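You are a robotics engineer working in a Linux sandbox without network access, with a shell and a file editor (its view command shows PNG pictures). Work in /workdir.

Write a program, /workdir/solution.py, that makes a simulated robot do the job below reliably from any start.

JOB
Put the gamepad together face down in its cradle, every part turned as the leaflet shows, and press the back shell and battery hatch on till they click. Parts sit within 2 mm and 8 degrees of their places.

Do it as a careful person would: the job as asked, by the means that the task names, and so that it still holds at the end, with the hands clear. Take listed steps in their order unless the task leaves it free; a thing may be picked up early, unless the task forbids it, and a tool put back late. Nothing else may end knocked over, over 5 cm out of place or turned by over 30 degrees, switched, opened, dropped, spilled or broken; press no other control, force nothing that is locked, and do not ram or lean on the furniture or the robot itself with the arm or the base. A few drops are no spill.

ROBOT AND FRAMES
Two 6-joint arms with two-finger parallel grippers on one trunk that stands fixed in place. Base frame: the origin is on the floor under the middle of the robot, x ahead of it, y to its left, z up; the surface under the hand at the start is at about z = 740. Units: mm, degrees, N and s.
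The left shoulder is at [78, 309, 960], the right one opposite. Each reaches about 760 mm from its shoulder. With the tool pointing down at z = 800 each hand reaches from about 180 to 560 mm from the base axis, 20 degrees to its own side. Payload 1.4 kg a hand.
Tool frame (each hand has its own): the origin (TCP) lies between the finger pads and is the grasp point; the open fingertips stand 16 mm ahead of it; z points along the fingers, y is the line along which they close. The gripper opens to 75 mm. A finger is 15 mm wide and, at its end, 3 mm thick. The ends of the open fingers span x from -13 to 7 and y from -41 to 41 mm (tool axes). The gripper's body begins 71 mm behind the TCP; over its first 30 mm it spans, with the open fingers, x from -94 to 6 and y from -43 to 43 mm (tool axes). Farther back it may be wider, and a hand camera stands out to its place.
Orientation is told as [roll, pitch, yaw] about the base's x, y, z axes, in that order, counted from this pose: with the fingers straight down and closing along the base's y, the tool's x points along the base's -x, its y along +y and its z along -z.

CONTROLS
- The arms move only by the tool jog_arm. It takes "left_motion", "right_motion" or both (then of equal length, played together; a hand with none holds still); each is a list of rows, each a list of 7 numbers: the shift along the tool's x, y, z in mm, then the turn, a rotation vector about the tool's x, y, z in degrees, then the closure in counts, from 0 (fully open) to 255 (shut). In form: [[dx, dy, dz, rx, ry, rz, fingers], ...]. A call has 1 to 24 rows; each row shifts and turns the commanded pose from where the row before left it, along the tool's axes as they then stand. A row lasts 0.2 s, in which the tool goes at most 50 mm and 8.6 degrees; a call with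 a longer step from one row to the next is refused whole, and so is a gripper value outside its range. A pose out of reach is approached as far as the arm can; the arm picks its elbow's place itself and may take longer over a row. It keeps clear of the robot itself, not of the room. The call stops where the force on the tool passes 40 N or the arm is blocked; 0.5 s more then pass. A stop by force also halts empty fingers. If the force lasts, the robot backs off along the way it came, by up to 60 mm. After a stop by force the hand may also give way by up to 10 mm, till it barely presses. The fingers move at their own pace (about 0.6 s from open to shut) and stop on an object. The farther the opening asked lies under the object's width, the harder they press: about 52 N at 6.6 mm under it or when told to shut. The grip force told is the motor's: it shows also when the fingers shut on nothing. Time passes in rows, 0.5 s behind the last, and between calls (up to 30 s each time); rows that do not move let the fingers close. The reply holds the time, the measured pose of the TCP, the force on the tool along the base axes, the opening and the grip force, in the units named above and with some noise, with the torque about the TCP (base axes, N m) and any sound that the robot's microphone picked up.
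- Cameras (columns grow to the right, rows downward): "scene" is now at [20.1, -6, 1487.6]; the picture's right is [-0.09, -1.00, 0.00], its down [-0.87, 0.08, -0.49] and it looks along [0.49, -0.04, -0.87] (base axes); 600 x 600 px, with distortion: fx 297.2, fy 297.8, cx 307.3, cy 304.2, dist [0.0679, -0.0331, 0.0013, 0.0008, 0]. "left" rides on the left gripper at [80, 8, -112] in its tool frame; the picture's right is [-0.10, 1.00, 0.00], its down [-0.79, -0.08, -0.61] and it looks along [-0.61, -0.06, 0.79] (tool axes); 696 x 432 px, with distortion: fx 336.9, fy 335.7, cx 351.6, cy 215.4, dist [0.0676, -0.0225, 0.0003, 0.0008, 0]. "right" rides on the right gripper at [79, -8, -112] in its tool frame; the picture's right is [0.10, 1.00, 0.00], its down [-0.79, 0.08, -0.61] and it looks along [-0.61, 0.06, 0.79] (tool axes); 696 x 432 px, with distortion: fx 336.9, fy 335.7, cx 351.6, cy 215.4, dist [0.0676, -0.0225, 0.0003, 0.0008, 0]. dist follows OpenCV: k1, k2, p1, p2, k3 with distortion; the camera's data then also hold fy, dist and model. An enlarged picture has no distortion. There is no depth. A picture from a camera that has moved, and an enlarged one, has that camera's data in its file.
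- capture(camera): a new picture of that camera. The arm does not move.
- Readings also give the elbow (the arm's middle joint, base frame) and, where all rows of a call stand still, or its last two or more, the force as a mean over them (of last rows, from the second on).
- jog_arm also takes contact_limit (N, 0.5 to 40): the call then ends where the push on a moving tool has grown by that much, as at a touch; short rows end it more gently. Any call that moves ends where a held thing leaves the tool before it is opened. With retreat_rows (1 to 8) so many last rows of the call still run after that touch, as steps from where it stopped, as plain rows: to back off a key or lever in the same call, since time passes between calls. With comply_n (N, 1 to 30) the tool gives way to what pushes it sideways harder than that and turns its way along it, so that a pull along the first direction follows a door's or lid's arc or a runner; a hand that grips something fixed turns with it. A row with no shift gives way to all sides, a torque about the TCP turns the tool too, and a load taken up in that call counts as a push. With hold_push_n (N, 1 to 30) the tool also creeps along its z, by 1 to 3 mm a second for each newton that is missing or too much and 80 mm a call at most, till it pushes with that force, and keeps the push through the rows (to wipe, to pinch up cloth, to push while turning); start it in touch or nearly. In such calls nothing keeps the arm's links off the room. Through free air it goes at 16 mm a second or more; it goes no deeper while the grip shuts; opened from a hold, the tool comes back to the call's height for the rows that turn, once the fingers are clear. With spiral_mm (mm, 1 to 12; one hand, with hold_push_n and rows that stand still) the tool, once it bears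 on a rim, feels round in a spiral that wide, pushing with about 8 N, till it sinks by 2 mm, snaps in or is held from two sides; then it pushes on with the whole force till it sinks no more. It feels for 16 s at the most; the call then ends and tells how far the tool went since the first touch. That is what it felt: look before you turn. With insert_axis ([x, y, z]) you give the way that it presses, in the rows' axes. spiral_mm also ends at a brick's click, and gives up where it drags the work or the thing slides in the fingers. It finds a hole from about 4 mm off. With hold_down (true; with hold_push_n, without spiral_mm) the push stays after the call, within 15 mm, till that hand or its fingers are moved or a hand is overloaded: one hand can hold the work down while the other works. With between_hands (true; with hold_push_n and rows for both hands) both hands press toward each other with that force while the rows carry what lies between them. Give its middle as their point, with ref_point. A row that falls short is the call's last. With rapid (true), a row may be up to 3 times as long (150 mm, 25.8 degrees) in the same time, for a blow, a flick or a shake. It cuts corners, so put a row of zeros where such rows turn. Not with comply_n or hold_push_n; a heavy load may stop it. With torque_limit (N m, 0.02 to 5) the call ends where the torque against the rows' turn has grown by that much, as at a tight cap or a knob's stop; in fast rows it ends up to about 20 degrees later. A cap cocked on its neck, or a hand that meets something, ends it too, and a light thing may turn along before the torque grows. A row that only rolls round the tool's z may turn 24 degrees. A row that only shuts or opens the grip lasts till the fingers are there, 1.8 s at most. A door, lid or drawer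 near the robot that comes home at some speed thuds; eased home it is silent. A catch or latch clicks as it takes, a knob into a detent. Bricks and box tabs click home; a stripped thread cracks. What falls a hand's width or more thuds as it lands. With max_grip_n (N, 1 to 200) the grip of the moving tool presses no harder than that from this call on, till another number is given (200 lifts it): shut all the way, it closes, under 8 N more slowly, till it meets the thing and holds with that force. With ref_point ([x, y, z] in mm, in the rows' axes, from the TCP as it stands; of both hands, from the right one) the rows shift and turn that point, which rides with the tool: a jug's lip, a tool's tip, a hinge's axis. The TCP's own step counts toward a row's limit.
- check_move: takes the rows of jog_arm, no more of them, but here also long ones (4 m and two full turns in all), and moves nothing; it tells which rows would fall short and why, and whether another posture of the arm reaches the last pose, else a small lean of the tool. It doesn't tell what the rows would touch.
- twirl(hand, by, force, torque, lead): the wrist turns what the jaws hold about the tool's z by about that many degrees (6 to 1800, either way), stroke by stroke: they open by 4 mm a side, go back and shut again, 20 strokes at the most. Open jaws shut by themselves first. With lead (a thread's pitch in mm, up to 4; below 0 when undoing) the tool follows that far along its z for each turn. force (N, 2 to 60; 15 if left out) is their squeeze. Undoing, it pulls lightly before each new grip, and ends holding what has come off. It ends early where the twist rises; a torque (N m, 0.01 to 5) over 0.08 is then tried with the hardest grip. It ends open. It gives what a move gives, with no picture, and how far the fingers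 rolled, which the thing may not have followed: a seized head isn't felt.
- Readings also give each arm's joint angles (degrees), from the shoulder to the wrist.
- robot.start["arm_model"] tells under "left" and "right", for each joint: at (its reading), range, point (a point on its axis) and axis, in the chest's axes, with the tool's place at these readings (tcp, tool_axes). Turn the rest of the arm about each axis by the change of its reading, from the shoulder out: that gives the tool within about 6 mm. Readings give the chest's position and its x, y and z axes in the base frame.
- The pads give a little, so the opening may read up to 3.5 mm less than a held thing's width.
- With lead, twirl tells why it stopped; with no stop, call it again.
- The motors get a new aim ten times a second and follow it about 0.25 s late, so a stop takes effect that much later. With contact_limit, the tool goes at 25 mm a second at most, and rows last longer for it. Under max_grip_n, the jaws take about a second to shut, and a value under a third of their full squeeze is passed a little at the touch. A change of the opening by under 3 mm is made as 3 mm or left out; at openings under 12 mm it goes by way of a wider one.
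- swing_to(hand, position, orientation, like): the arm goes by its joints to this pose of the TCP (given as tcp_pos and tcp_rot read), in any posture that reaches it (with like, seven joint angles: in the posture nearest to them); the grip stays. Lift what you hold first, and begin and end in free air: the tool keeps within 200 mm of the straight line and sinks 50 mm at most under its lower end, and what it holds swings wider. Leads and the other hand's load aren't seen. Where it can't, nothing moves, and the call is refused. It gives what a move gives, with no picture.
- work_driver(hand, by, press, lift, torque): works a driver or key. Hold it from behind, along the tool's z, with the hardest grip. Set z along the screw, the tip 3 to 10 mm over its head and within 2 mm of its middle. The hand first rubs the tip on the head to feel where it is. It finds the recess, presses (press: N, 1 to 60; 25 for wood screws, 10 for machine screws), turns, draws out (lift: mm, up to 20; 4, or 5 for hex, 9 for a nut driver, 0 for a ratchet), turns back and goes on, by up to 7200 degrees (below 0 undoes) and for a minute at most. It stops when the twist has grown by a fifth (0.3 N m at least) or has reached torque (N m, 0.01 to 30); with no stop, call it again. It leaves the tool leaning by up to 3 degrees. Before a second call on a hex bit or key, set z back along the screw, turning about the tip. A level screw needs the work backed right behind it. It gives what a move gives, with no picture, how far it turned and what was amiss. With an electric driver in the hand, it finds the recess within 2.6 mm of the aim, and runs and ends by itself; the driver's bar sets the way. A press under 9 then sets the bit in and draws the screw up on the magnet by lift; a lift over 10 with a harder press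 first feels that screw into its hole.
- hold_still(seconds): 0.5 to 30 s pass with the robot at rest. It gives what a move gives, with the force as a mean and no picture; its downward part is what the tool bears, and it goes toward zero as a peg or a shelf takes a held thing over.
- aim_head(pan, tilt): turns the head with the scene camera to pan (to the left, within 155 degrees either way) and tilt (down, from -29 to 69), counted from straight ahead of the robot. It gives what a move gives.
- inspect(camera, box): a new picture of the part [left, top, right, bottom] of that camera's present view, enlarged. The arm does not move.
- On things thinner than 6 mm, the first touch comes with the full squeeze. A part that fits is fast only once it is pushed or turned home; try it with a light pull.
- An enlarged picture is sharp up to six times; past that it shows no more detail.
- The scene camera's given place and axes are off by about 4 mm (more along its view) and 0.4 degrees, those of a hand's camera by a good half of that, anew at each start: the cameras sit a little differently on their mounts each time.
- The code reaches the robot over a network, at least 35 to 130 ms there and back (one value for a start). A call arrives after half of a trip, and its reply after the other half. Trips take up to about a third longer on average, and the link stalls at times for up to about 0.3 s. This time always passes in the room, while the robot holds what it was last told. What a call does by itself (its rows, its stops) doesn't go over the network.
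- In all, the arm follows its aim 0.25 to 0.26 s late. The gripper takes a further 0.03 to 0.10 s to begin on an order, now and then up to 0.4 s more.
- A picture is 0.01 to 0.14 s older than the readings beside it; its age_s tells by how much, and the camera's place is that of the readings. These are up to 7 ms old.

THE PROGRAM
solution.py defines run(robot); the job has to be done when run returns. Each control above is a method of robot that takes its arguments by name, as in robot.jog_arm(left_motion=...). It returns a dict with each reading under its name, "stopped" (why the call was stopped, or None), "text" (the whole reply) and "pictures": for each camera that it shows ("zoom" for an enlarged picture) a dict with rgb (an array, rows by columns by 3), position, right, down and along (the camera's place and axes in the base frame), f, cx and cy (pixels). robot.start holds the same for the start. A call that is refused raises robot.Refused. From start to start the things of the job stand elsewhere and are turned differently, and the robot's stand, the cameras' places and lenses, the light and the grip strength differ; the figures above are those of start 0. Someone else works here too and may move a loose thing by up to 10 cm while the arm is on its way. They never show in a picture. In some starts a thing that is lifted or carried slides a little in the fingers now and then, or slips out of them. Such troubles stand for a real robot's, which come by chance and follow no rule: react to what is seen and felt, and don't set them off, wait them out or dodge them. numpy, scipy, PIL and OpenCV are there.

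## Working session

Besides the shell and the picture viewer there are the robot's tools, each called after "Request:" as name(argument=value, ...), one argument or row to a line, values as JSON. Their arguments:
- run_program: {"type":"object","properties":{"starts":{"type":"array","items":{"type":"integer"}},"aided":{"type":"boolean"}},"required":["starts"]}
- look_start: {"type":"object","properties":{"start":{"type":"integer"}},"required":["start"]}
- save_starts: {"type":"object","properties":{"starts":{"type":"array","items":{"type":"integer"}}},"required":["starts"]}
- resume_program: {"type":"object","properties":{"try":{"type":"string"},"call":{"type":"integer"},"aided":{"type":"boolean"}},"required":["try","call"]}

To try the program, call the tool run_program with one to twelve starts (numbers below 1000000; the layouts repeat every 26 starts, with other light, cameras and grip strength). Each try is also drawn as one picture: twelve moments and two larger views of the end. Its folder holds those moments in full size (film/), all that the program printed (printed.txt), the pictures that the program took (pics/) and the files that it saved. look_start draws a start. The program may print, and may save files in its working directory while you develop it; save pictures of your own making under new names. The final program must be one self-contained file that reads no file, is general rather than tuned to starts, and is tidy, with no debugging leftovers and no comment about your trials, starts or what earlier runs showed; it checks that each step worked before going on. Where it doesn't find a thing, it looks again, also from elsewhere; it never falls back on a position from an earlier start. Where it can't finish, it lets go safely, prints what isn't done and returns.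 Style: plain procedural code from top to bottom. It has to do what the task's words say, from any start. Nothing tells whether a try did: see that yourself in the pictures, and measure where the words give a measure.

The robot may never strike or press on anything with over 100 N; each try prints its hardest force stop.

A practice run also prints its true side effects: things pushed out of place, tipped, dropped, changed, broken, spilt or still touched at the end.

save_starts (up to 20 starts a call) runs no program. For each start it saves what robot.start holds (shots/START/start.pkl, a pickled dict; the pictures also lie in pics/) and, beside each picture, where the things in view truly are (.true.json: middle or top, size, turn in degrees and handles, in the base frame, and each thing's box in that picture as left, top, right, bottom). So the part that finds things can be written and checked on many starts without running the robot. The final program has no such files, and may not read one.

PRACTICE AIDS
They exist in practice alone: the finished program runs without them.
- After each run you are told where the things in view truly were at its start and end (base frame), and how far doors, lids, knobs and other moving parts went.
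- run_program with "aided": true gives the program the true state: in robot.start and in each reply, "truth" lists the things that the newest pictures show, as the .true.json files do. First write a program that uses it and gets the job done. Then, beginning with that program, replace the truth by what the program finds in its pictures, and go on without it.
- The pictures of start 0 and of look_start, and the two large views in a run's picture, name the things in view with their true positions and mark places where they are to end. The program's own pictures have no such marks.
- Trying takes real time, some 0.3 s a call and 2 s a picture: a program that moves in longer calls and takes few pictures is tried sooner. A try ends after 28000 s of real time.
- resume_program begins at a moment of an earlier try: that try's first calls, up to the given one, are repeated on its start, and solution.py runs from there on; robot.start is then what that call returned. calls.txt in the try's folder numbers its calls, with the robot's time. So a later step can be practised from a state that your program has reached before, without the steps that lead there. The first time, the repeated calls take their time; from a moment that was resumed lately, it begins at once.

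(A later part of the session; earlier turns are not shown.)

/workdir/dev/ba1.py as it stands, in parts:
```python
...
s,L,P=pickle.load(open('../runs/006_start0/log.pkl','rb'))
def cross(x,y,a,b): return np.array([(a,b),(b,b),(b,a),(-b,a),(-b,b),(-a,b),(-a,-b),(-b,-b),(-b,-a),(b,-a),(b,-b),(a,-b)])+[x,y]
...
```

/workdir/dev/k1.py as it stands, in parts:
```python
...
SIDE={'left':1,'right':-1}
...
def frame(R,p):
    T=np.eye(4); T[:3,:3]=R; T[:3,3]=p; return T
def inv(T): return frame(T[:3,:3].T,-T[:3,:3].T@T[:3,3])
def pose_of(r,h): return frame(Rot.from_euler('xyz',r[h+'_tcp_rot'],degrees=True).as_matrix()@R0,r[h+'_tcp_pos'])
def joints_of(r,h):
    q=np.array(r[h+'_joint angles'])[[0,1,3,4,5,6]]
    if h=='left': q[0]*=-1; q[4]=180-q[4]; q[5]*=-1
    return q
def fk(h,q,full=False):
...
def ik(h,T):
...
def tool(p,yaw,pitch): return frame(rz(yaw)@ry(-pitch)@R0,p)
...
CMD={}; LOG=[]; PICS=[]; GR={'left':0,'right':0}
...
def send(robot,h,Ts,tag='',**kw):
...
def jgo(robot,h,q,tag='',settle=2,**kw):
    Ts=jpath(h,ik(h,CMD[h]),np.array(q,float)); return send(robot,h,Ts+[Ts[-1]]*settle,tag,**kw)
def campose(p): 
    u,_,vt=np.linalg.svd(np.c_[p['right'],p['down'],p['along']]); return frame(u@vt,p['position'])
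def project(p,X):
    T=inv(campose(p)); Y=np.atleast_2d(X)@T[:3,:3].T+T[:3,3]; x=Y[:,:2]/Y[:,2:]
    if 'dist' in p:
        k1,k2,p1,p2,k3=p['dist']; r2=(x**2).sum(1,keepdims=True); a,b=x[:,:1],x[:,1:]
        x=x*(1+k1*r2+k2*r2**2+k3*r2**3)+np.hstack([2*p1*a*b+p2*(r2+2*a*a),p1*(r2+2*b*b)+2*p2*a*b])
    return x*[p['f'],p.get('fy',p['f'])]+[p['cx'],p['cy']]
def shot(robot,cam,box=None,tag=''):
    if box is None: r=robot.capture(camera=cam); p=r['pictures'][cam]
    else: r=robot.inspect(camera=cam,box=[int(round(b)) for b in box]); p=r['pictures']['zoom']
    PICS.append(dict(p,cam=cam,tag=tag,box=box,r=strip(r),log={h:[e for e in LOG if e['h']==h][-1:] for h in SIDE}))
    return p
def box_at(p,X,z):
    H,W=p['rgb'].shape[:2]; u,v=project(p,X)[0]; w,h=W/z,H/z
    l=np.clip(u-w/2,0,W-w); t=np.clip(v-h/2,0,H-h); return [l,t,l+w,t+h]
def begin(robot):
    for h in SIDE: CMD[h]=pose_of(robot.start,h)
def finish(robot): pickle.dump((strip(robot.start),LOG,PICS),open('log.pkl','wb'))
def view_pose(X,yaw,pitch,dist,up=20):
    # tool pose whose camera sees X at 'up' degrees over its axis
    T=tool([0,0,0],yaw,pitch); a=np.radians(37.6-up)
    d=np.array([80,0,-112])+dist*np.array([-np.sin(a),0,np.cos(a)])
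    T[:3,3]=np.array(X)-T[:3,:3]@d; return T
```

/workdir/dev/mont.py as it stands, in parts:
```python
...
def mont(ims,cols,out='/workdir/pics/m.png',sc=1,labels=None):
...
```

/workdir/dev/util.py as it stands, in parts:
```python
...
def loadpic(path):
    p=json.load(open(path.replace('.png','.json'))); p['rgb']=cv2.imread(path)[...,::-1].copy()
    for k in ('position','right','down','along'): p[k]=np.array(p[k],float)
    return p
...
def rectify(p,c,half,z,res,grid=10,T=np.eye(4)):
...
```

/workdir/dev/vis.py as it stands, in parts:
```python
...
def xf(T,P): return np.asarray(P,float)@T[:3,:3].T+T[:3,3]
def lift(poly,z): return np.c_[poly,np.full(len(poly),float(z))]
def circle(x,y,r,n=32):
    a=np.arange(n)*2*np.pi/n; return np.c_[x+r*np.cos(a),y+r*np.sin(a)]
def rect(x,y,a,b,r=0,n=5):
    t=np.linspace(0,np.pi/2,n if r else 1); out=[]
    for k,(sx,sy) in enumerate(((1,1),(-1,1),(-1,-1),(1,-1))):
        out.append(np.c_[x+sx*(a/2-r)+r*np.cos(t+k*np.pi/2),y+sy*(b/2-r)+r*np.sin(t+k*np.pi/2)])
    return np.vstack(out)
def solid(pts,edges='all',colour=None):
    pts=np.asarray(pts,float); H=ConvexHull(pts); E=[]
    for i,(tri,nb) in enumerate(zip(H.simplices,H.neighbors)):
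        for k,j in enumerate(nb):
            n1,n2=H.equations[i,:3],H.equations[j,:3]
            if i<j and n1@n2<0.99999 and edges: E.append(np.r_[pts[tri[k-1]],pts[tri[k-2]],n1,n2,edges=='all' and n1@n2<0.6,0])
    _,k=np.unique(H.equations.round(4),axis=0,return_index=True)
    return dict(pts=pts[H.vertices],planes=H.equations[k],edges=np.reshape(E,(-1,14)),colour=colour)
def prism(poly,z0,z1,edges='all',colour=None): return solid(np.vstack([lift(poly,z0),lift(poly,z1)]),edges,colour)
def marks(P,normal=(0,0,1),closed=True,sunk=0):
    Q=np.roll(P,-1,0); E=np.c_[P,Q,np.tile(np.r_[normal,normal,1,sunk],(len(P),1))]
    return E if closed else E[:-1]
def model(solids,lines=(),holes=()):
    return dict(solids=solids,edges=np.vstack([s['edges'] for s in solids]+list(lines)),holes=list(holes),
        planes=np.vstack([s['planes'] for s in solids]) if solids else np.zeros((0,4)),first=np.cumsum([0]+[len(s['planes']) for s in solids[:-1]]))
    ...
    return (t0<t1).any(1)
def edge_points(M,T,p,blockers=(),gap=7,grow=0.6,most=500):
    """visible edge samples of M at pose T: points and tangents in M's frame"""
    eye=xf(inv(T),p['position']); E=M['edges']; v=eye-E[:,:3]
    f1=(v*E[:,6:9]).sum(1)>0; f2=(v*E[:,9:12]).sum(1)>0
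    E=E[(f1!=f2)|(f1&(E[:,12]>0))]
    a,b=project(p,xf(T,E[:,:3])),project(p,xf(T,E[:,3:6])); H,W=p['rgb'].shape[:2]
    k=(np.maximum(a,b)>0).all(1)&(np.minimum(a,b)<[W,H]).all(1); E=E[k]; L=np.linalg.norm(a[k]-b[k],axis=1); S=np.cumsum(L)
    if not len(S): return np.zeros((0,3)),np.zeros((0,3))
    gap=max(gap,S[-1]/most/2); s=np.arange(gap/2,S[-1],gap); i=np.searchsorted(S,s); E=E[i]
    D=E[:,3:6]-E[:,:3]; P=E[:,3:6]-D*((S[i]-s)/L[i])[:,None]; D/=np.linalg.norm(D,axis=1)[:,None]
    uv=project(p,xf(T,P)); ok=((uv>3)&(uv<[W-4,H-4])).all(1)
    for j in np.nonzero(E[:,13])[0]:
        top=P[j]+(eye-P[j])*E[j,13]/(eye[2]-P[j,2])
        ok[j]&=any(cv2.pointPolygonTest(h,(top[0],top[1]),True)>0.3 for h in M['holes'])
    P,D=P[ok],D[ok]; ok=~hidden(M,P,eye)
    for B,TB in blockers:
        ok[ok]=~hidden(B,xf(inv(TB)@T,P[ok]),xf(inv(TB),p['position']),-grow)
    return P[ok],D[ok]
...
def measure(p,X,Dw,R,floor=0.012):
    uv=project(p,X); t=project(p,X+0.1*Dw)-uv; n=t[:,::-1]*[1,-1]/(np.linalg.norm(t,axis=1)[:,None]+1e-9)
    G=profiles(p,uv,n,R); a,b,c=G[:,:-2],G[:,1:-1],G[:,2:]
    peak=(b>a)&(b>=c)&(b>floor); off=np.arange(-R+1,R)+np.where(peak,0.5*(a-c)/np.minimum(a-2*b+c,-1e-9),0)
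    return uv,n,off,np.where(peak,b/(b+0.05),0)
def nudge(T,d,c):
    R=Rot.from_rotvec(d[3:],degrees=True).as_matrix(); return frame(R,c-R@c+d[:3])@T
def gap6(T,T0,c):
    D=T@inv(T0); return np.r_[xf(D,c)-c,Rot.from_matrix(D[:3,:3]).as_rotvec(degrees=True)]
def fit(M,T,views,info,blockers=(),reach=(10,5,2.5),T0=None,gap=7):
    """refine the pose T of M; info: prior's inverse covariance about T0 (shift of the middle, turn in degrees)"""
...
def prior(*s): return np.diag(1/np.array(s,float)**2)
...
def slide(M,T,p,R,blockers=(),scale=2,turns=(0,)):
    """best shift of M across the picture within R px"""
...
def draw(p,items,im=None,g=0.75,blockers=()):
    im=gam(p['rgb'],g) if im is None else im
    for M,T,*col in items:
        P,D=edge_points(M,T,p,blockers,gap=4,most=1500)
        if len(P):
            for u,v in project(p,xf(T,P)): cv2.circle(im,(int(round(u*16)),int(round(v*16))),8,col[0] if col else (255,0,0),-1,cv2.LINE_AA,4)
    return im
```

View /workdir/pics/m.png

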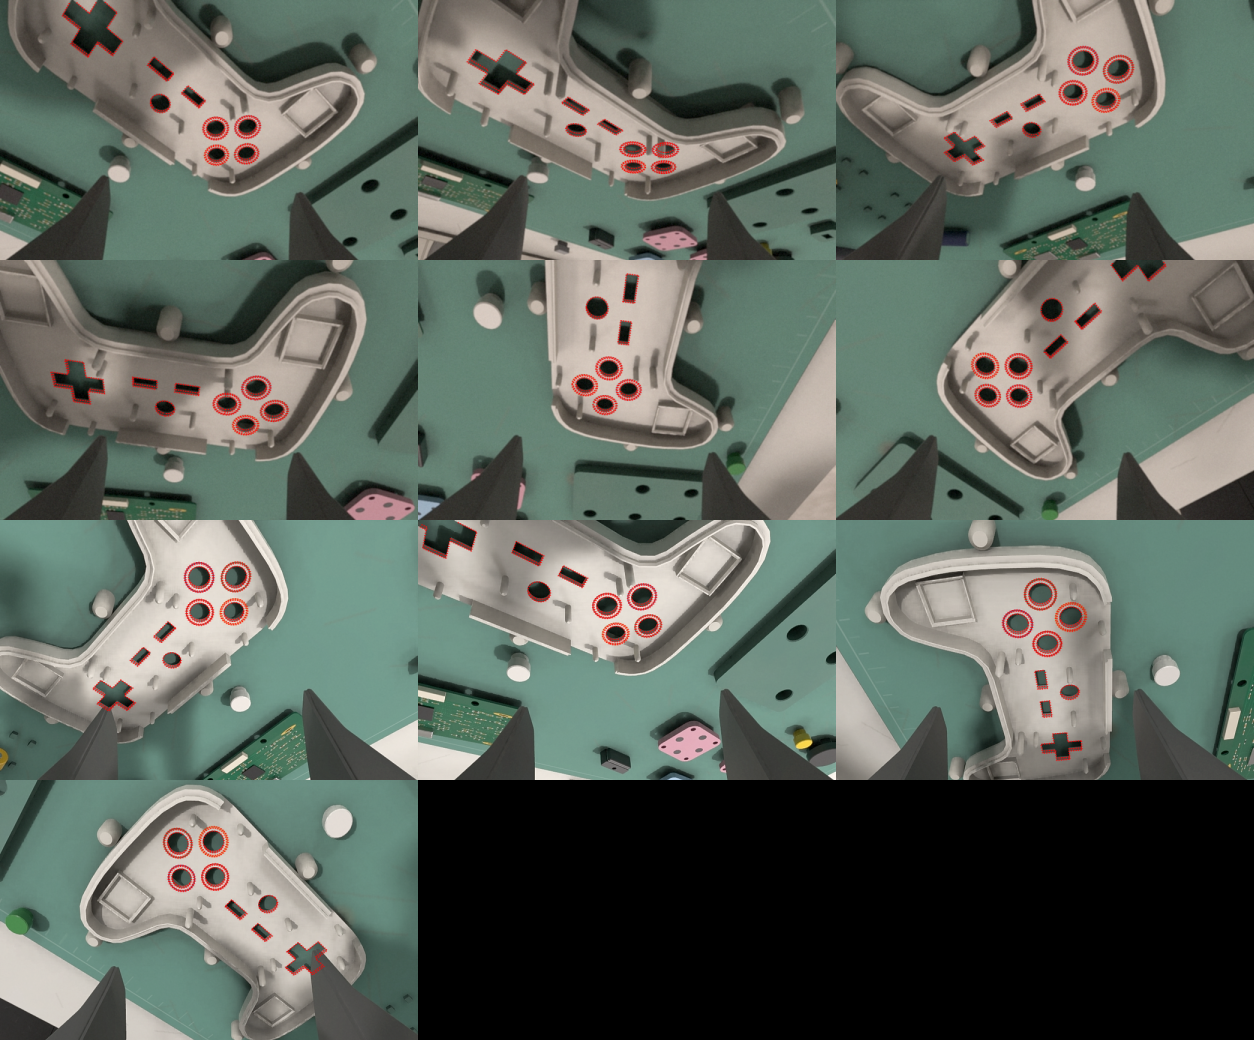

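```bash
cd /workdir/dev; cat > bundle.py <<'EOF'
from vis import *
def closest(E,P,D):
    a=E[:,:3]; d=E[:,3:6]-a; L=np.linalg.norm(d,axis=1); u=d/L[:,None]; out=np.zeros_like(P)
    for s in range(0,len(P),300):
        p=P[s:s+300]; t=np.clip(p@u.T-(a*u).sum(1),0,L); Q=a[None]+t[...,None]*u[None]
        dist=np.linalg.norm(Q-p[:,None],axis=2)+5*(1-np.abs(D[s:s+300]@u.T))
        out[s:s+300]=Q[np.arange(len(p)),dist.argmin(1)]
    return out
def bundle(build,par,free,groups,reach=(6,4,3,2.5),poseprior=prior(10,10,10,4,4,4),ps=1.0,verbose=True):
    """groups: list of dict(views,T,blockers[,info])"""
    par=dict(par); par0=dict(par); nf=len(free)
    for R in reach:
        M=build(**par); Ms=[build(**{**par,k:par[k]+0.02}) for k in free]; data=[]
        for gi,G in enumerate(groups):
            for p in G['views']:
                P,D=edge_points(M,G['T'],p,G.get('blockers',()),gap=6)
                if len(P)<3: continue
                uv,n,off,w=measure(p,xf(G['T'],P),D@G['T'][:3,:3].T,int(R)+3); X=xf(G['T'],P)
                Jx=np.stack([((project(p,X+e*0.01)-uv)*n).sum(1)*100 for e in np.eye(3)],1); c=G['T'][:3,3]
                Jm=np.zeros((len(P),nf+6*len(groups))); Jm[:,nf+6*gi:nf+6*gi+6]=np.c_[Jx,np.radians(np.cross(X-c,Jx))]
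                for k,Mk in enumerate(Ms): Jm[:,k]=(((closest(Mk['edges'],P,D)-P)@G['T'][:3,:3].T/0.02).clip(-3,3)*Jx).sum(1)
                data.append((Jm,off,w))
        Jm=np.vstack([d[0] for d in data]); off=np.vstack([d[1] for d in data]); w=np.vstack([d[2] for d in data]); x=np.zeros(Jm.shape[1])
        for it in range(8):
            sig=max(0.7,R/(2+it*0.3)); d=off-(Jm@x)[:,None]; k=w*np.exp(-0.5*(d/sig)**2); i=np.arange(len(d)); j=k.argmax(1); r,k=d[i,j],k[i,j]/sig**2
            A=Jm.T@(Jm*k[:,None]); g=Jm.T@(k*r)
            A[:nf,:nf]+=np.eye(nf)/ps**2; g[:nf]-=(x[:nf]+np.array([par[k]-par0[k] for k in free]))/ps**2
            for gi,G in enumerate(groups):
                sl=slice(nf+6*gi,nf+6*gi+6); I=G.get('info',poseprior); A[sl,sl]+=I; g[sl]-=I@x[sl]
            x+=np.linalg.solve(A,g)
        for k,v in zip(free,x): par[k]+=v
        for gi,G in enumerate(groups): G['T']=nudge(G['T'],x[nf+6*gi:nf+6*gi+6],G['T'][:3,3])
    sd=np.sqrt(np.diag(np.linalg.inv(A)))
    if verbose: print('rms',np.sqrt((k*r*r).sum()/k.sum()) if 0 else '',' '.join(f'{k}={par[k]:.2f}({s:.2f})' for k,s in zip(free,sd)))
    return par
EOF
cat > ba2.py <<'EOF'
from bundle import *
from ba1 import plate,P
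V=pickle.load(open('views6.pkl','rb'))
G=[dict(views=P[i+1:i+4],T=T) for i,T in V.items()]
par=dict(hx=9,cy=46,cd=13,r=5.35,mx=-6,my=11,ma=5.6,mb=12.6,da=13.3,db=4.6,th=2,r1=6.7,r2=7.4)
par=bundle(plate,par,[k for k in par if k!='cy'],G)
V={i:g['T'] for i,g in zip(V,G)}; pickle.dump(V,open('views6.pkl','wb'))
ims=[]
for z in (9,10,11,12,13,14):
    acc=0;n=0
    for i,T in V.items():
        for p in P[i+1:i+4]:
            im=rectify(p,[-18,45],[56,45],z,0.2,grid=0,T=T).astype(float); m=(im.sum(2,keepdims=True)>0)*p['f']; acc=acc+im*m; n=n+m
    ims.append((acc/np.maximum(n,1)).clip(0,255).astype(np.uint8))
mont(ims,3,labels=(9,10,11,12,13,14))
EOF
time python3 ba2.py
```

```text
rms  hx=9.01(0.01) cd=13.00(0.00) r=5.45(0.00) mx=-5.99(0.01) my=11.00(0.01) ma=5.51(0.01) mb=12.55(0.01) da=13.26(0.01) db=4.58(0.01) th=3.00(0.01) r1=6.77(0.00) r2=7.54(0.00)
real	0m24.504s
user	0m46.520s
sys	0m2.013s
```

View /workdir/pics/m.png

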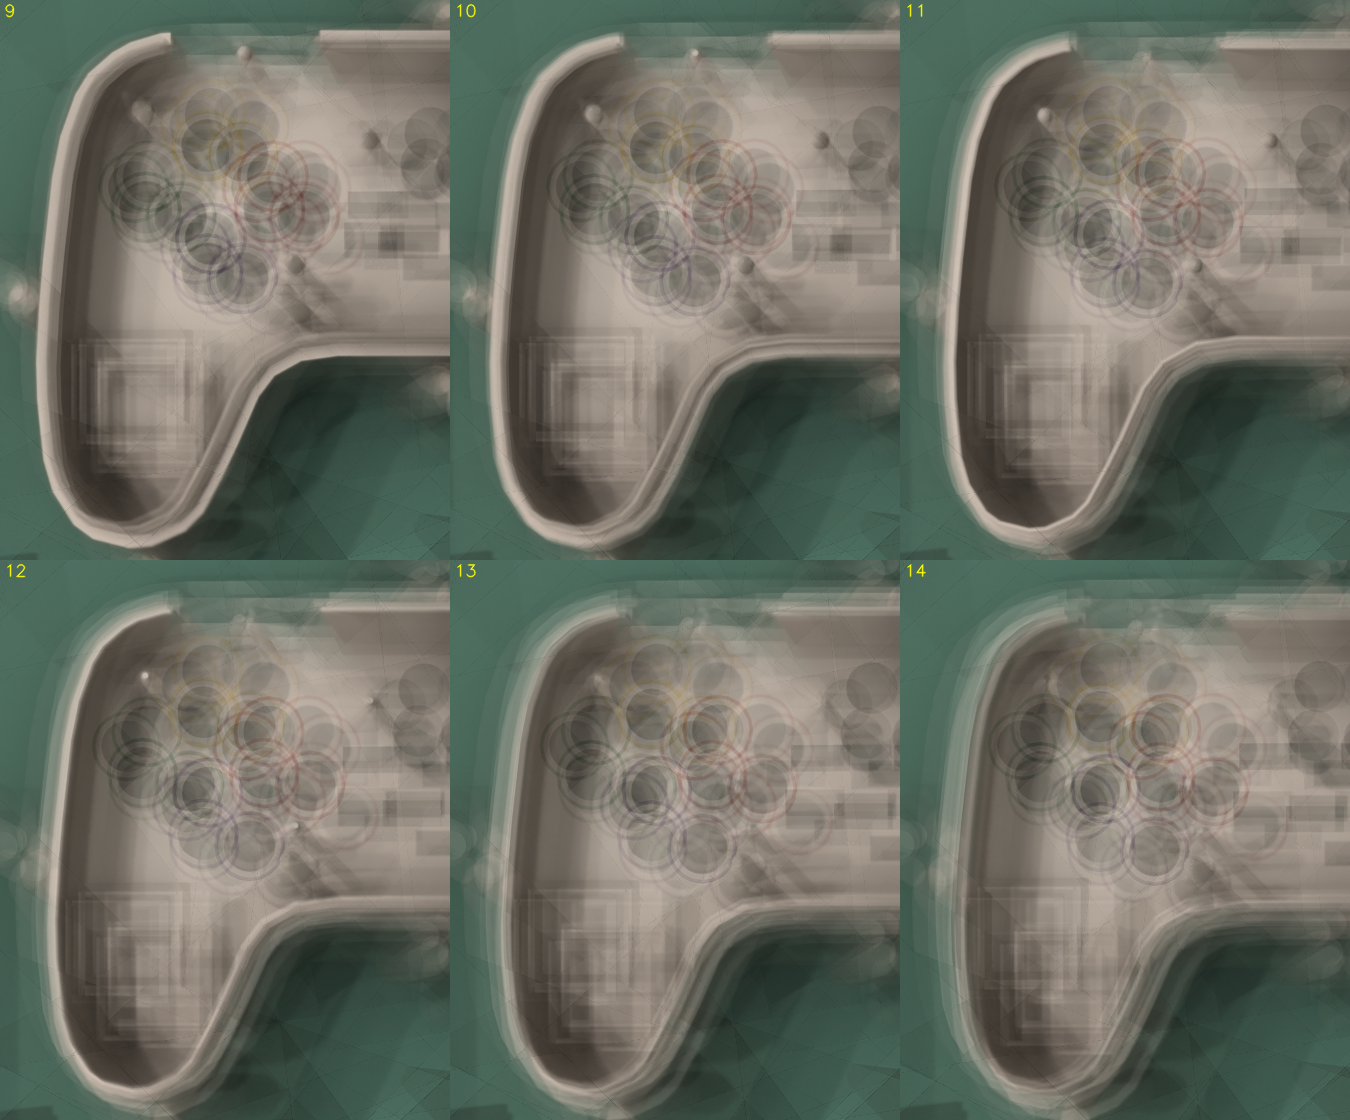

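```bash
cd /workdir/dev; cat > t.py <<'EOF'
from bundle import *
from ba1 import plate,P
V=pickle.load(open('views6.pkl','rb'))
acc=0;n=0
for i,T in V.items():
    for p in P[i+1:i+4]:
      for S in (np.eye(4),np.diag([1,-1,1,1.])):
        im=rectify(p,[-18,50],[56,36],9,0.1,grid=0,T=T@S).astype(float); m=(im.sum(2,keepdims=True)>0)*p['f']; acc=acc+im*m; n=n+m
im=(acc/np.maximum(n,1)).clip(0,255).astype(np.uint8)
fake=dict(rgb=im,position=np.array([-18,50,1000.]),right=np.array([0,-1,0.]),down=np.array([-1,0,0.]),along=np.array([0,0,-1.]),f=10000,cx=360,cy=560)
mont([rectify(fake,[-18,50],[56,36],0,0.1,grid=5)],1)
EOF
time python3 t.py
```

```text
real	0m5.390s
user	0m9.635s
sys	0m0.828s
```

View /workdir/pics/m.png

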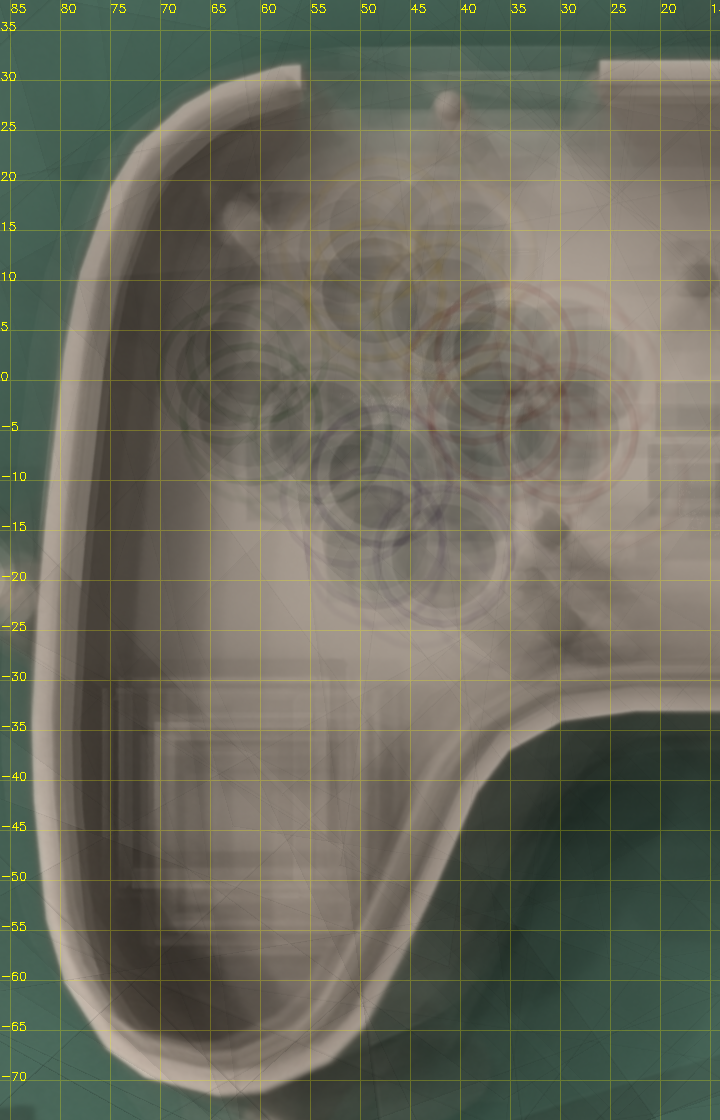

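```bash
cd /workdir/dev; cat > ba3.py <<'EOF'
from bundle import *
from ba1 import P,cross
HALF=[(32,26),(32,45),(31.6,56),(29.7,64),(27.5,68),(23.3,72.4),(18.3,75.3),(10.7,78),(2,79.7),(-12,81.2),(-24,82.3),(-33,82.8),(-42,82.7),(-54,81.4),(-60.5,79.3),(-67,75.2),(-69.8,71.3),(-71.5,64.5),(-71.3,60),(-68.5,53.2),(-64.5,49.5),(-57,45.5),(-50,42.2),(-41,38.2),(-37,35),(-34,30),(-33.1,22.5)]
def inset(poly,d):
    t=np.roll(poly,-1,0)-poly; n=t[:,::-1]*[-1,1]/np.linalg.norm(t,axis=1)[:,None]; m=n+np.roll(n,1,0)
    return poly+d*m/(m*n).sum(1)[:,None]
def lathe(x,y,prof,n=24,edges='sil'): return solid(np.vstack([lift(circle(x,y,r,n),z) for r,z in prof]),edges)
def shell(zw=9,zl=11.5,o1=2.1,o2=3.3,pr=1.5,ph=12,pc=2,pt=0.5,sh=10,sx=27,sy=41,sr=1.5,bx=-23,by=30,br=2,bh=17,bc=2,ax=15,ay=61,cx=-15,cy=31,ex=10,ey=16,mx=-43,my=63,mi=19,mj=19,mw=1.3,mh=4,gy=26,**v):
    H=np.array(HALF,float); H[0,1]=gy
    O=np.vstack([H,H[::-1]*[1,-1]]); N=inset(O,1)-O
    for k,d in v.items(): i=int(k[1:]); H[i]+=N[i]*d
    O=np.vstack([H,H[::-1]*[1,-1]]); A,B=inset(O,o1),inset(O,o2); n=len(O)
    cs=[(13,46),(0,59),(0,33),(-13,46)]
    holes=[circle(9,0,5.45)]+[circle(*c,5.45) for c in cs]+[rect(-6,11,5.5,12.55),rect(-6,-11,5.5,12.55),cross(0,-46,13.26,4.58)]
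    lines=[marks(lift(h,0)) for h in holes]+[marks(lift(h,-3),sunk=3) for h in holes]+[marks(lift(circle(*c,rr),0)) for c in cs for rr in (6.77,7.54)]
    S=[]
    for i in range(n):
        j=(i+1)%n; k=[i,j]
        if i in (0,1,n-3,n-2): continue
        S+=[prism(np.vstack([O[k],B[k]]),-3,zw,None),prism(np.vstack([A[k],B[k]]),zw-1,zl,None)]
        lines+=[marks(lift(C[k],z),closed=False) for C,z in ((O,zw),(A,zw),(A,zl),(B,zl),(B,0))]
    for s in (1,-1):
        for x,y,r,h,c in ((ax,ay,pr,ph,pc),(cx,cy,pr,ph,pc),(ex,ey,pr,ph,pc),(sx,sy,sr,sh,pc),(bx,by,br,bh,bc)):
            S.append(lathe(x,s*y,[(r,-0.5),(r,h-c),(pt,h)],16))
        a,b=rect(mx,s*my,mi,mj),rect(mx,s*my,mi+2*mw,mj+2*mw)
        S+=[prism(np.vstack([a[[i,i-1]],b[[i,i-1]]]),-0.5,mh,None) for i in range(4)]
        lines+=[marks(lift(C,z)) for C in (a,b) for z in (0,mh)]
    S.append(prism(rect(0,0,60,150),-1.2,-0.2,None)) if 0 else None
    M=model(S,lines,[h.astype(np.float32) for h in holes]); M['edges']=M['edges'][M['edges'][:,[2,5]].max(1)!=-0.5]; M['H']=H
    return M
if __name__=='__main__':
    V=pickle.load(open('views6.pkl','rb'))
    G=[dict(views=P[i+2:i+4],T=T) for i,T in V.items()]
    import inspect
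    par={k:v.default for k,v in inspect.signature(shell).parameters.items() if k!='v'}
    par=bundle(shell,par,list(par),G,reach=(9,6,4,2.5))
    par.update({f'v{i}':0 for i in range(len(HALF))})
    par=bundle(shell,par,[f'v{i}' for i in range(len(HALF))]+['o1','o2','zw','zl'],G,reach=(3,2.5))
    pickle.dump(par,open('shellpar.pkl','wb'));pickle.dump({i:g['T'] for i,g in zip(V,G)},open('views6.pkl','wb'))
    M=shell(**par); print(M['H'].round(1).tolist())
    mont([draw(P[i],[(M,G[k]['T'])]) for i,k in ((6,1),(7,1),(14,3),(49,8))],2)
EOF
export OMP_NUM_THREADS=1 OPENBLAS_NUM_THREADS=1; time python3 ba3.py
```

```text
rms  zw=9.03(0.01) zl=11.46(0.01) o1=2.36(0.01) o2=3.91(0.00) pr=1.57(0.01) ph=11.95(0.14) pc=1.19(0.15) pt=0.68(0.13) sh=10.03(0.15) sx=27.46(0.02) sy=40.97(0.02) sr=1.59(0.01) bx=-24.50(0.01) by=29.99(0.01) br=1.97(0.01) bh=18.43(0.15) bc=1.55(0.16) ax=15.00(0.02) ay=60.99(0.02) cx=-15.01(0.01) cy=30.98(0.01) ex=9.96(0.01) ey=15.99(0.01) mx=-42.98(0.01) my=62.99(0.01) mi=18.65(0.02) mj=18.68(0.02) mw=1.37(0.01) mh=3.10(0.02) gy=26.00(1.00)
rms  v0=-0.09(0.01) v1=0.00(1.00) v2=-0.33(0.03) v3=-0.06(0.02) v4=0.09(0.02) v5=-0.20(0.02) v6=-0.17(0.02) v7=-0.12(0.02) v8=-0.06(0.01) v9=-0.12(0.01) v10=-0.07(0.02) v11=-0.05(0.02) v12=0.01(0.02) v13=-0.08(0.02) v14=-0.24(0.04) v15=-0.13(0.05) v16=-0.02(0.05) v17=0.06(0.05) v18=0.19(0.06) v19=0.28(0.06) v20=0.06(0.04) v21=0.02(0.03) v22=-0.04(0.02) v23=-0.00(0.01) v24=0.01(0.02) v25=-0.15(0.01) v26=0.01(0.01) o1=2.43(0.01) o2=3.95(0.00) zw=8.99(0.01) zl=11.43(0.01)
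[[32.1, 26.0], [32.0, 45.0], [31.9, 56.0], [29.8, 64.0], [27.4, 67.9], [23.4, 72.6], [18.4, 75.5], [10.7, 78.1], [2.0, 79.8], [-12.0, 81.3], [-24.0, 82.4], [-33.0, 82.9], [-42.0, 82.7], [-54.0, 81.5], [-60.6, 79.5], [-67.1, 75.3], [-69.8, 71.3], [-71.4, 64.5], [-71.1, 60.0], [-68.3, 53.4], [-64.5, 49.5], [-57.0, 45.5], [-50.0, 42.2], [-41.0, 38.2], [-37.0, 35.0], [-34.1, 29.9], [-33.1, 22.5]]
real	3m26.729s
user	3m9.238s
sys	0m17.413s
```

View /workdir/pics/m.png

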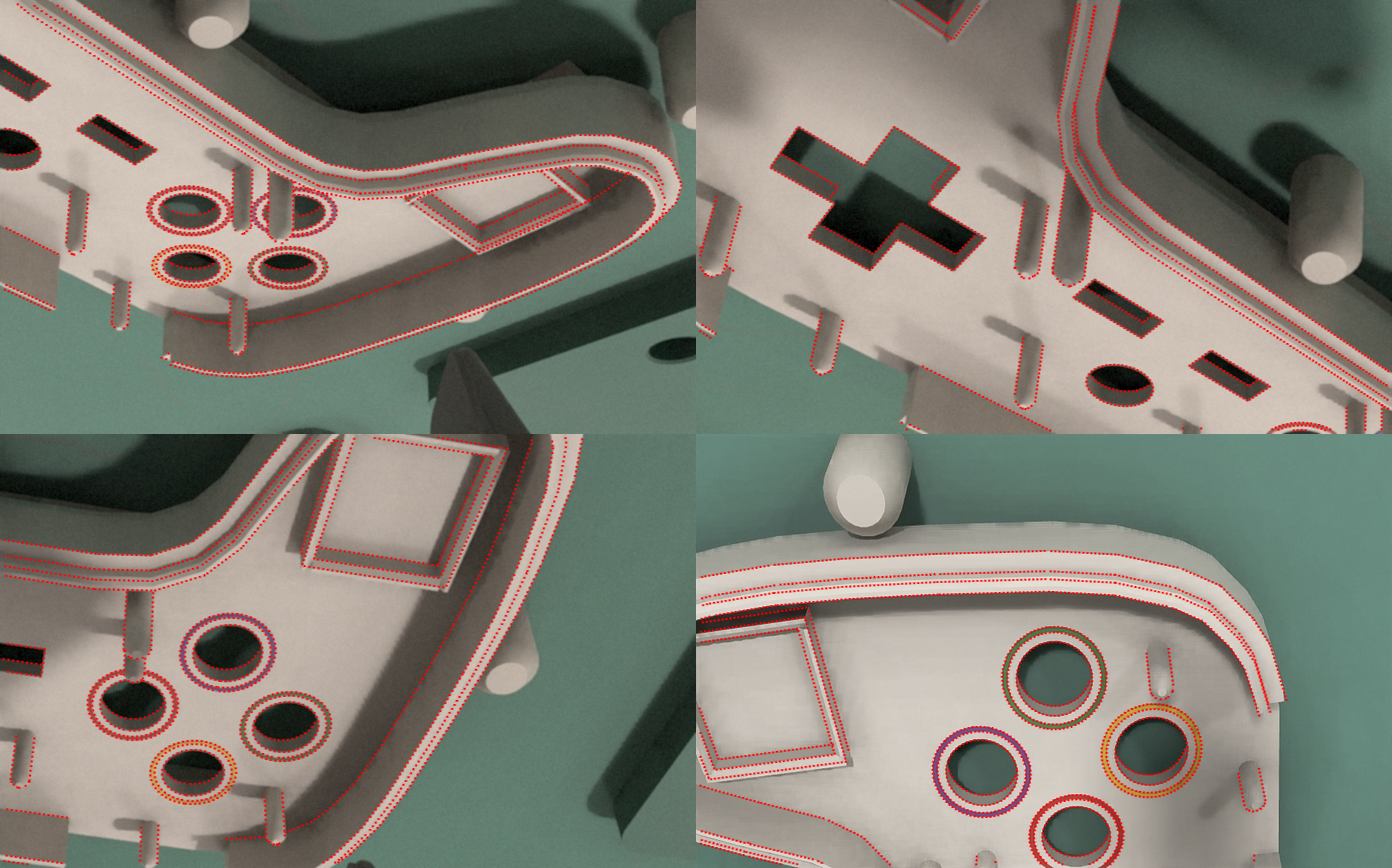

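```bash
cd /workdir
cat dev/k1.py > solution.py && cat >> solution.py <<'EOF'
def run(robot):
    begin(robot); t0=time.time(); rng=np.random.default_rng(1)
    park={'right':ik('right',tool([300,-420,980],-20,10)),'left':ik('left',tool([300,420,980],20,10))}
    C=np.array([460,-30,765])
    def look(h,tag):
        p=dict(robot.start['pictures'][h]); T=fk(h,joints_of(LOG[-1]['r'],h))@inv(pose_of(robot.start,h))@campose(p)
        p.update(position=T[:3,3],right=T[:3,0],down=T[:3,1],along=T[:3,2]); shot(robot,h,box_at(p,C,1.7),tag)
    for h,o in (('left','right'),('right','left')):
        jgo(robot,o,park[o]); n=0
        while n<24:
            T=view_pose(C,-SIDE[h]*rng.uniform(-50,130),rng.uniform(-10,35),rng.uniform(190,330),rng.uniform(8,24))
            T=frame(Rot.from_rotvec(T[:3,:3]@[rng.uniform(-12,12),0,0],degrees=True).as_matrix(),[0,0,0])@frame(T[:3,:3],T[:3,3]-C); T[:3,3]+=C
            q=ik(h,T)
            if q is None or T[2,3]<835 or q[2]<25: continue
            jgo(robot,h,q,'rand',settle=3); look(h,'rand'); n+=1
    h='right'; q0=ik(h,view_pose(C,36,22,200)); jgo(robot,h,q0,'pre',settle=3); look(h,'stair')
    sg=np.array([0.5,1,-0.7,0.4,0.5,0.5]); k=0
    for d,n in ((1,20),(-1,40),(1,30)):
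        for i in range(n):
            k+=d; jgo(robot,h,q0+sg*k*0.15,'stair',settle=0)
            if i%2: look(h,'stair')
    for rep in range(3):
        for n in (1,3,8):
            for s in (1,-1):
                jgo(robot,h,q0-s*sg*6,'back',settle=0)
                send(robot,h,[fk(h,q0-s*sg*6*(1-(i+1)/n)) for i in range(n)] if n>1 else [fk(h,q0-s*sg*3),fk(h,q0)],f'app{n}_{s}')
                send(robot,h,[CMD[h]]*2,f'set{n}_{s}')
    for rep in range(6):
        jgo(robot,h,q0+rng.uniform(-5,5,6)*[1,.5,.5,1,1,1],'back',settle=0)
        d=np.array([.5,1.8,1,.45,.6,.7]); Ts=[]
        for i in range(10): Ts+=[fk(h,q0+sg/np.abs(sg)*d*(-1)**i*(1.7-0.1*i))]*2
        send(robot,h,Ts+[fk(h,q0)]*2,'dither')
    print(time.time()-t0)
    finish(robot)
EOF
```

```text
(no output)
```

Request:
run_program(
  starts=[0],
)

```text
start 0: the program crashed; ended at 301 s after 291 calls; force stops 0; side effects: none; picture: runs/007_start0/film.png
truly, at the start (base frame, mm): pad button middle [373.0, 71.0, 757.0], turned -142.0 degrees; pad button middle [369.0, 248.0, 757.0], turned 126.0 degrees; pad button middle [615.0, 226.0, 757.0], turned 110.0 degrees; home button middle [534.0, -22.0, 757.0], turned 8.0 degrees; pad button middle [505.0, 213.0, 757.0], turned -83.0 degrees; large contact pad middle [550.0, 195.0, 759.0], turned -82.0 degrees; shoulder button middle [637.0, 255.0, 756.0], turned -3.0 degrees; rumble motor middle [397.0, -165.0, 758.0], turned -80.0 degrees; menu button middle [434.0, 247.0, 757.0], turned 6.0 degrees; large contact pad middle [550.0, 125.0, 759.0], turned -102.0 degrees; shoulder button middle [603.0, 88.0, 756.0], turned 79.0 degrees; rumble motor middle [377.0, -230.0, 758.0], turned -138.0 degrees; direction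 pad middle [510.0, 254.0, 757.0], turned 42.0 degrees; small contact pad middle [615.0, 165.0, 759.0], turned -98.0 degrees; gamepad circuit board middle [600.0, -65.0, 760.0], turned -86.0 degrees; penlight cell middle [444.0, -201.0, 760.0], turned 96.0 degrees
truly, at the end (base frame, mm): pad button middle [373.0, 71.0, 757.0], turned -142.0 degrees; pad button middle [369.0, 248.0, 757.0], turned 126.0 degrees; pad button middle [615.0, 226.0, 757.0], turned 110.0 degrees; home button middle [534.0, -22.0, 757.0], turned 8.0 degrees; pad button middle [505.0, 213.0, 757.0], turned -83.0 degrees; large contact pad middle [550.0, 195.0, 759.0], turned -82.0 degrees; shoulder button middle [637.0, 255.0, 756.0], turned -3.0 degrees; rumble motor middle [397.0, -165.0, 758.0], turned -80.0 degrees; menu button middle [434.0, 247.0, 757.0], turned 6.0 degrees; large contact pad middle [550.0, 125.0, 759.0], turned -102.0 degrees; shoulder button middle [603.0, 88.0, 756.0], turned 79.0 degrees; rumble motor middle [377.0, -230.0, 758.0], turned -138.0 degrees; direction pad middle [510.0, 254.0, 757.0], turned 42.0 degrees; small contact pad middle [615.0, 165.0, 759.0], turned -98.0 degrees; gamepad circuit board middle [600.0, -65.0, 760.0], turned -86.0 degrees; penlight cell middle [444.0, -201.0, 760.0], turned 96.0 degrees
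Traceback (most recent call last):
  File "solution.py", line 116, in run
    send(robot,h,Ts+[fk(h,q0)]*2,'dither')
    ~~~~^^^^^^^^^^^^^^^^^^^^^^^^^^^^^^^^^^
  File "solution.py", line 47, in send
    r=robot.jog_arm(**{h+'_motion':rows[i:i+24]},**kw)
Refused: row 1 steps farther than a row can; nothing moved
```

```bash
cd /workdir/dev; cat > an4.py <<'EOF'
from vis import *
from ba3 import shell
import sys
M=shell(**pickle.load(open('shellpar.pkl','rb')))
s,L,P=pickle.load(open(f'../runs/{sys.argv[1]}/log.pkl','rb'))
T0=frame(np.eye(3),[471,-30,760]); out=[]
for p in P:
    T,sc=slide(M,T0,p,90,turns=(-6,-3,0,3,6))
    T,q,n,A=fit(M,T,[p],prior(10,10,10,4,4,4),reach=(12,8,5,2.5))
    h=p['cam']; e=p['log'][h][0]
    out.append(dict(h=h,tag=p['tag'],cam=campose(p),T=T,q=q,A=A,r=e['r'],cmd=e['cmd']))
    for k in list(p):
        if k=='tone' or isinstance(k,tuple): del p[k]
print(np.array([o['q'] for o in out]))
pickle.dump(out,open('poses7.pkl','wb'))
EOF
export OMP_NUM_THREADS=1 OPENBLAS_NUM_THREADS=1; time python3 an4.py 007_start0
```

```text
Traceback (most recent call last):
  File "/workdir/dev/an4.py", line 5, in <module>
    s,L,P=pickle.load(open(f'../runs/{sys.argv[1]}/log.pkl','rb'))
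                      ~~~~^^^^^^^^^^^^^^^^^^^^^^^^^^^^^^^^^^^^^^^
FileNotFoundError: [Errno 2] No such file or directory: '../runs/007_start0/log.pkl'

real	0m0.603s
user	0m0.394s
sys	0m0.116s
```

```bash
cd /workdir/dev; cat > an4.py <<'EOF'
from vis import *
from ba3 import shell
M=shell(**pickle.load(open('shellpar.pkl','rb')))
s=pickle.load(open('../shots/0/start.pkl','rb'))
T0=frame(np.eye(3),[471,-30,760]); out=[]
for k,f in enumerate(sorted(glob.glob('../runs/007_start0/pics/*zoom.png'))):
    p=loadpic(f); h='left' if k<24 else 'right'
    T,sc=slide(M,T0,p,90,turns=(-6,-3,0,3,6))
    T,q,n,A=fit(M,T,[p],prior(10,10,10,4,4,4),reach=(12,8,5,2.5))
    mount=inv(pose_of(s,h))@campose(s['pictures'][h])
    out.append(dict(h=h,tag='rand' if k<48 else 'stair',cam=campose(p),T=T,q=q,A=A,j=ik(h,campose(p)@inv(mount)),mount=mount))
print(np.array([o['q'] for o in out]))
pickle.dump(out,open('poses7.pkl','wb'))
EOF
cat > an5.py <<'EOF'
from vis import *
from scipy.optimize import least_squares
O=pickle.load(open('poses7.pkl','rb'))
def grav(h,q):
    T,Pj,A=fk(h,q,True)
    ms=[(1.47,2,(Pj[1]+Pj[2])/2),(0.98,3,(Pj[2]+Pj[3])/2),(0.47,4,(Pj[3]+Pj[4])/2),(0.4,5,Pj[4]),(0.7,6,xf(T,[-40,0,-100]))]
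    return np.array([sum(m*A[j]@np.cross((c-Pj[j])/1000,[0,0,-9.81]) for m,k,c in ms if k>j) for j in range(6)])
if __name__=='__main__':
  for h in SIDE:
    D=[o for o in O if o['h']==h and o['tag']=='rand' and o['q']>0.45]
    G=np.array([grav(h,o['j']) for o in D]); print(h,len(D),G.mean(0),G.std(0))
    def res(x,raw=False):
        out=[]
        S=nudge(frame(np.eye(3),[470,-30,760]),np.r_[x[6:9],0,0,0],np.array([470,-30,760]))
        for o,g in zip(D,G):
            q=o['j']+x[:6]+(x[15:21]*g if len(x)>15 else 0)+(x[21:27]*np.tanh(g/0.05) if len(x)>21 else 0)
            C=fk(h,q)@o['mount']@nudge(np.eye(4),x[9:15],np.zeros(3))
            Tp=o['cam']@inv(C)@S; d=gap6(o['T'],Tp,o['T'][:3,3])
            out.append(d if raw else d/[.3,.3,.3,.1,.1,.1])
        return np.array(out) if raw else np.r_[np.ravel(out),x[:6]/3,x[6:9]/2,x[9:12]/2,x[12:15]/.3,x[15:]/1]
    for n in (15,21,27):
        x=least_squares(res,np.zeros(n)).x; print(n,'off',x[:6],'shell',x[6:9],'mount',x[9:15],x[15:21],x[21:]); print('   rms',res(x,True).std(0))
    x=least_squares(res,np.zeros(21)).x
    S=frame(np.eye(3),np.array([470,-30,760])+x[6:9]); mt=D[0]['mount']@nudge(np.eye(4),x[9:15],np.zeros(3))
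    if h=='right':
      for o in [o for o in O if o['tag']=='stair'][::2]:
        Tt=S@inv(o['T'])@o['cam']@inv(mt); qt=ik(h,Tt); print(o['j'],qt-o['j']-x[:6]-x[15:21]*grav(h,o['j']),gap6(Tt,fk(h,o['j']+x[:6]+x[15:21]*grav(h,o['j'])),Tt[:3,3])[:3])
EOF
export OMP_NUM_THREADS=1 OPENBLAS_NUM_THREADS=1; time python3 an4.py; python3 an5.py
```

```text
[0.73 0.7  0.7  0.67 0.64 0.68 0.69 0.61 0.69 0.62 0.68 0.67 0.67 0.52 0.66 0.7  0.68 0.67 0.69 0.68 0.56 0.68 0.68 0.68 0.59 0.48 0.62 0.58 0.55 0.53 0.5  0.43 0.47 0.55 0.52 0.52 0.6  0.49 0.51
 0.49 0.55 0.46 0.48 0.48 0.49 0.5  0.57 0.55 0.41 0.36 0.38 0.43 0.41 0.42 0.42 0.44 0.44 0.42 0.43 0.42 0.43 0.43 0.49 0.42 0.43 0.43 0.43 0.43 0.43 0.43 0.42 0.43 0.43 0.45 0.44 0.43 0.45 0.43
 0.44 0.45 0.43 0.47 0.44 0.49 0.44 0.44 0.48 0.5  0.45 0.46 0.42 0.45 0.44 0.44]
left 24 [ 0.   10.93  5.32  0.34  0.01 -0.  ] [0.   1.2  0.11 0.2  0.07 0.  ]
15 off [-0.06 -0.38  1.19  2.   -0.88  2.84] shell [-9.43  4.2  -0.42] mount [-1.05  0.77  3.42 -0.16  0.31  0.35] [] []
   rms [1.13 1.23 1.65 0.43 0.46 0.31]
21 off [-0.13 -1.68  1.63  2.12 -0.88  2.78] shell [-11.5    5.24   2.19] mount [-1.11  0.95  3.18 -0.15  0.33  0.36] [ 0.    0.06  0.02 -0.07  0.27  0.42] []
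   rms [1.12 1.19 1.63 0.43 0.45 0.31]
27 off [-0.09 -1.13  1.36 -0.69 -0.88  2.83] shell [-10.66   5.     0.98] mount [-1.01  0.85  3.2  -0.16  0.33  0.36] [ 0.    0.04  0.01 -0.18 -0.16  0.04] [-0.   -0.12  0.15  2.79  0.03  0.82]
   rms [1.11 1.15 1.63 0.43 0.45 0.31]
right 23 [ 0.   10.12  5.18  0.27 -0.02 -0.  ] [0.   1.31 0.15 0.2  0.1  0.  ]
15 off [-1.19 -0.47  0.75  2.29 -1.66 -2.51] shell [-3.73 -5.14  4.86] mount [ 2.35  2.13 -2.28  0.02 -0.04 -0.21] [] []
   rms [1.23 1.24 1.43 0.51 0.57 0.43]
21 off [-1.26 -0.18  2.45  2.01 -1.64 -2.58] shell [-4.   -6.06  1.94] mount [ 2.36  0.98 -1.38 -0.04 -0.02 -0.19] [ 0.   -0.03 -0.24 -0.29  1.   -0.36] []
   rms [1.25 1.18 1.36 0.52 0.56 0.43]
27 off [-0.98  0.38  2.53  1.79 -1.6  -2.32] shell [-4.46 -3.98  1.66] mount [ 2.46  1.45 -1.51 -0.07 -0.04 -0.21] [-0.   -0.07 -0.34 -0.82  2.01 -0.05] [-0.    0.04  0.28  0.41 -0.16 -1.02]
   rms [1.02 0.98 1.39 0.53 0.54 0.42]
[33.42 40.25 83.65 36.02 89.75 -1.4 ] [ 0.32  0.08  0.52 -0.77  0.73 -0.45] [ 0.06  0.13 -2.63]
[33.75 40.2  83.8  35.58 89.77 -1.38] [ 0.34  0.15  0.71 -1.3   0.84 -0.43] [ 0.97  0.46 -3.74]
[34.08 40.24 83.74 35.57 89.81 -1.36] [ 0.45  0.    0.85 -1.32  1.01 -0.37] [ 0.36  0.64 -3.26]
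[34.49 40.23 83.71 35.69 89.86 -1.29] [ 0.15 -0.25  1.2  -1.58  0.29 -0.74] [ 0.41 -0.   -2.79]
[34.74 40.3  83.38 35.96 89.9  -1.29] [ 0.28 -0.64  1.79 -2.02  0.6  -0.17] [-0.49  0.06 -2.36]
[34.95 40.33 83.39 35.9  89.91 -1.26] [-0.02 -0.67  1.94 -2.29 -0.04 -0.81] [ 0.37 -0.58 -2.64]
[34.95 40.35 83.32 35.92 89.91 -1.28] [ 0.04 -0.71  2.11 -2.51  0.07 -0.73] [ 0.26 -0.37 -3.  ]
[34.86 40.35 83.26 36.01 89.86 -1.27] [ 0.12 -0.48  1.12 -0.96  0.4  -0.16] [-0.94 -0.99 -1.04]
[34.65 40.3  83.23 36.13 89.82 -1.31] [ 0.31 -0.46  1.67 -2.    0.02 -0.88] [-1.07  1.33 -3.16]
[34.52 40.24 83.26 36.14 89.76 -1.35] [ 0.41 -0.38  1.58 -1.93  0.13 -0.79] [-1.33  1.79 -3.41]
[34.4  40.19 83.54 35.91 89.79 -1.4 ] [ 0.76  0.58 -0.4   0.05  1.11  0.98] [-1.3   3.35 -2.68]
[34.01 39.77 84.07 35.61 89.44 -1.8 ] [ 0.61 -0.1   1.02 -1.44  0.56 -0.5 ] [-1.19  2.53 -3.2 ]
[33.71 39.16 84.22 35.61 89.09 -2.17] [-0.42  0.74 -0.42 -0.09 -1.46 -1.91] [ 1.39  0.33 -3.52]
[33.5  38.29 85.23 34.91 89.03 -2.29] [ 0.86  0.59 -0.44  0.11  1.25  1.01] [-1.48  3.73 -2.57]
[33.06 37.6  85.45 34.84 88.51 -2.76] [ 1.37  0.89 -1.32  1.11  2.27  1.54] [-2.11  5.1  -1.39]
[32.84 37.2  85.54 34.86 88.17 -3.02] [ 1.15  0.45 -0.35  0.12  1.77  1.25] [-2.17  4.43 -1.96]
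[32.83 37.14 85.74 34.74 88.18 -3.  ] [-0.47  0.75 -0.57  0.13 -1.67 -2.23] [ 1.45  0.34 -2.88]
[32.9  37.08 85.83 34.58 88.21 -2.99] [ 0.98  0.49 -0.48  0.2   1.58  1.09] [-1.44  3.87 -1.69]
[33.13 37.12 85.8  34.59 88.27 -2.95] [ 0.36 -0.33  1.18 -1.46  0.47 -0.44] [-0.57  1.02 -2.26]
[33.2  37.16 85.79 34.57 88.29 -2.82] [ 0.12 -0.51  1.13 -1.03  0.33 -0.34] [-0.74 -0.76 -0.87]
[33.32 37.23 85.67 34.6  88.39 -2.62] [ 0.28 -0.56  1.55 -1.79  0.41 -0.46] [-0.54  0.48 -2.05]
[33.66 37.68 84.75 35.15 88.68 -2.21] [ 0.96  0.58 -1.09  1.02  1.91  0.62] [-0.88  2.58 -0.02]
[33.98 38.43 84.58 35.18 88.97 -1.8 ] [ 0.85  0.58 -0.86  0.66  1.98  1.37] [-0.39  2.22 -0.82]
real	0m18.823s
user	0m17.985s
sys	0m0.788s
```

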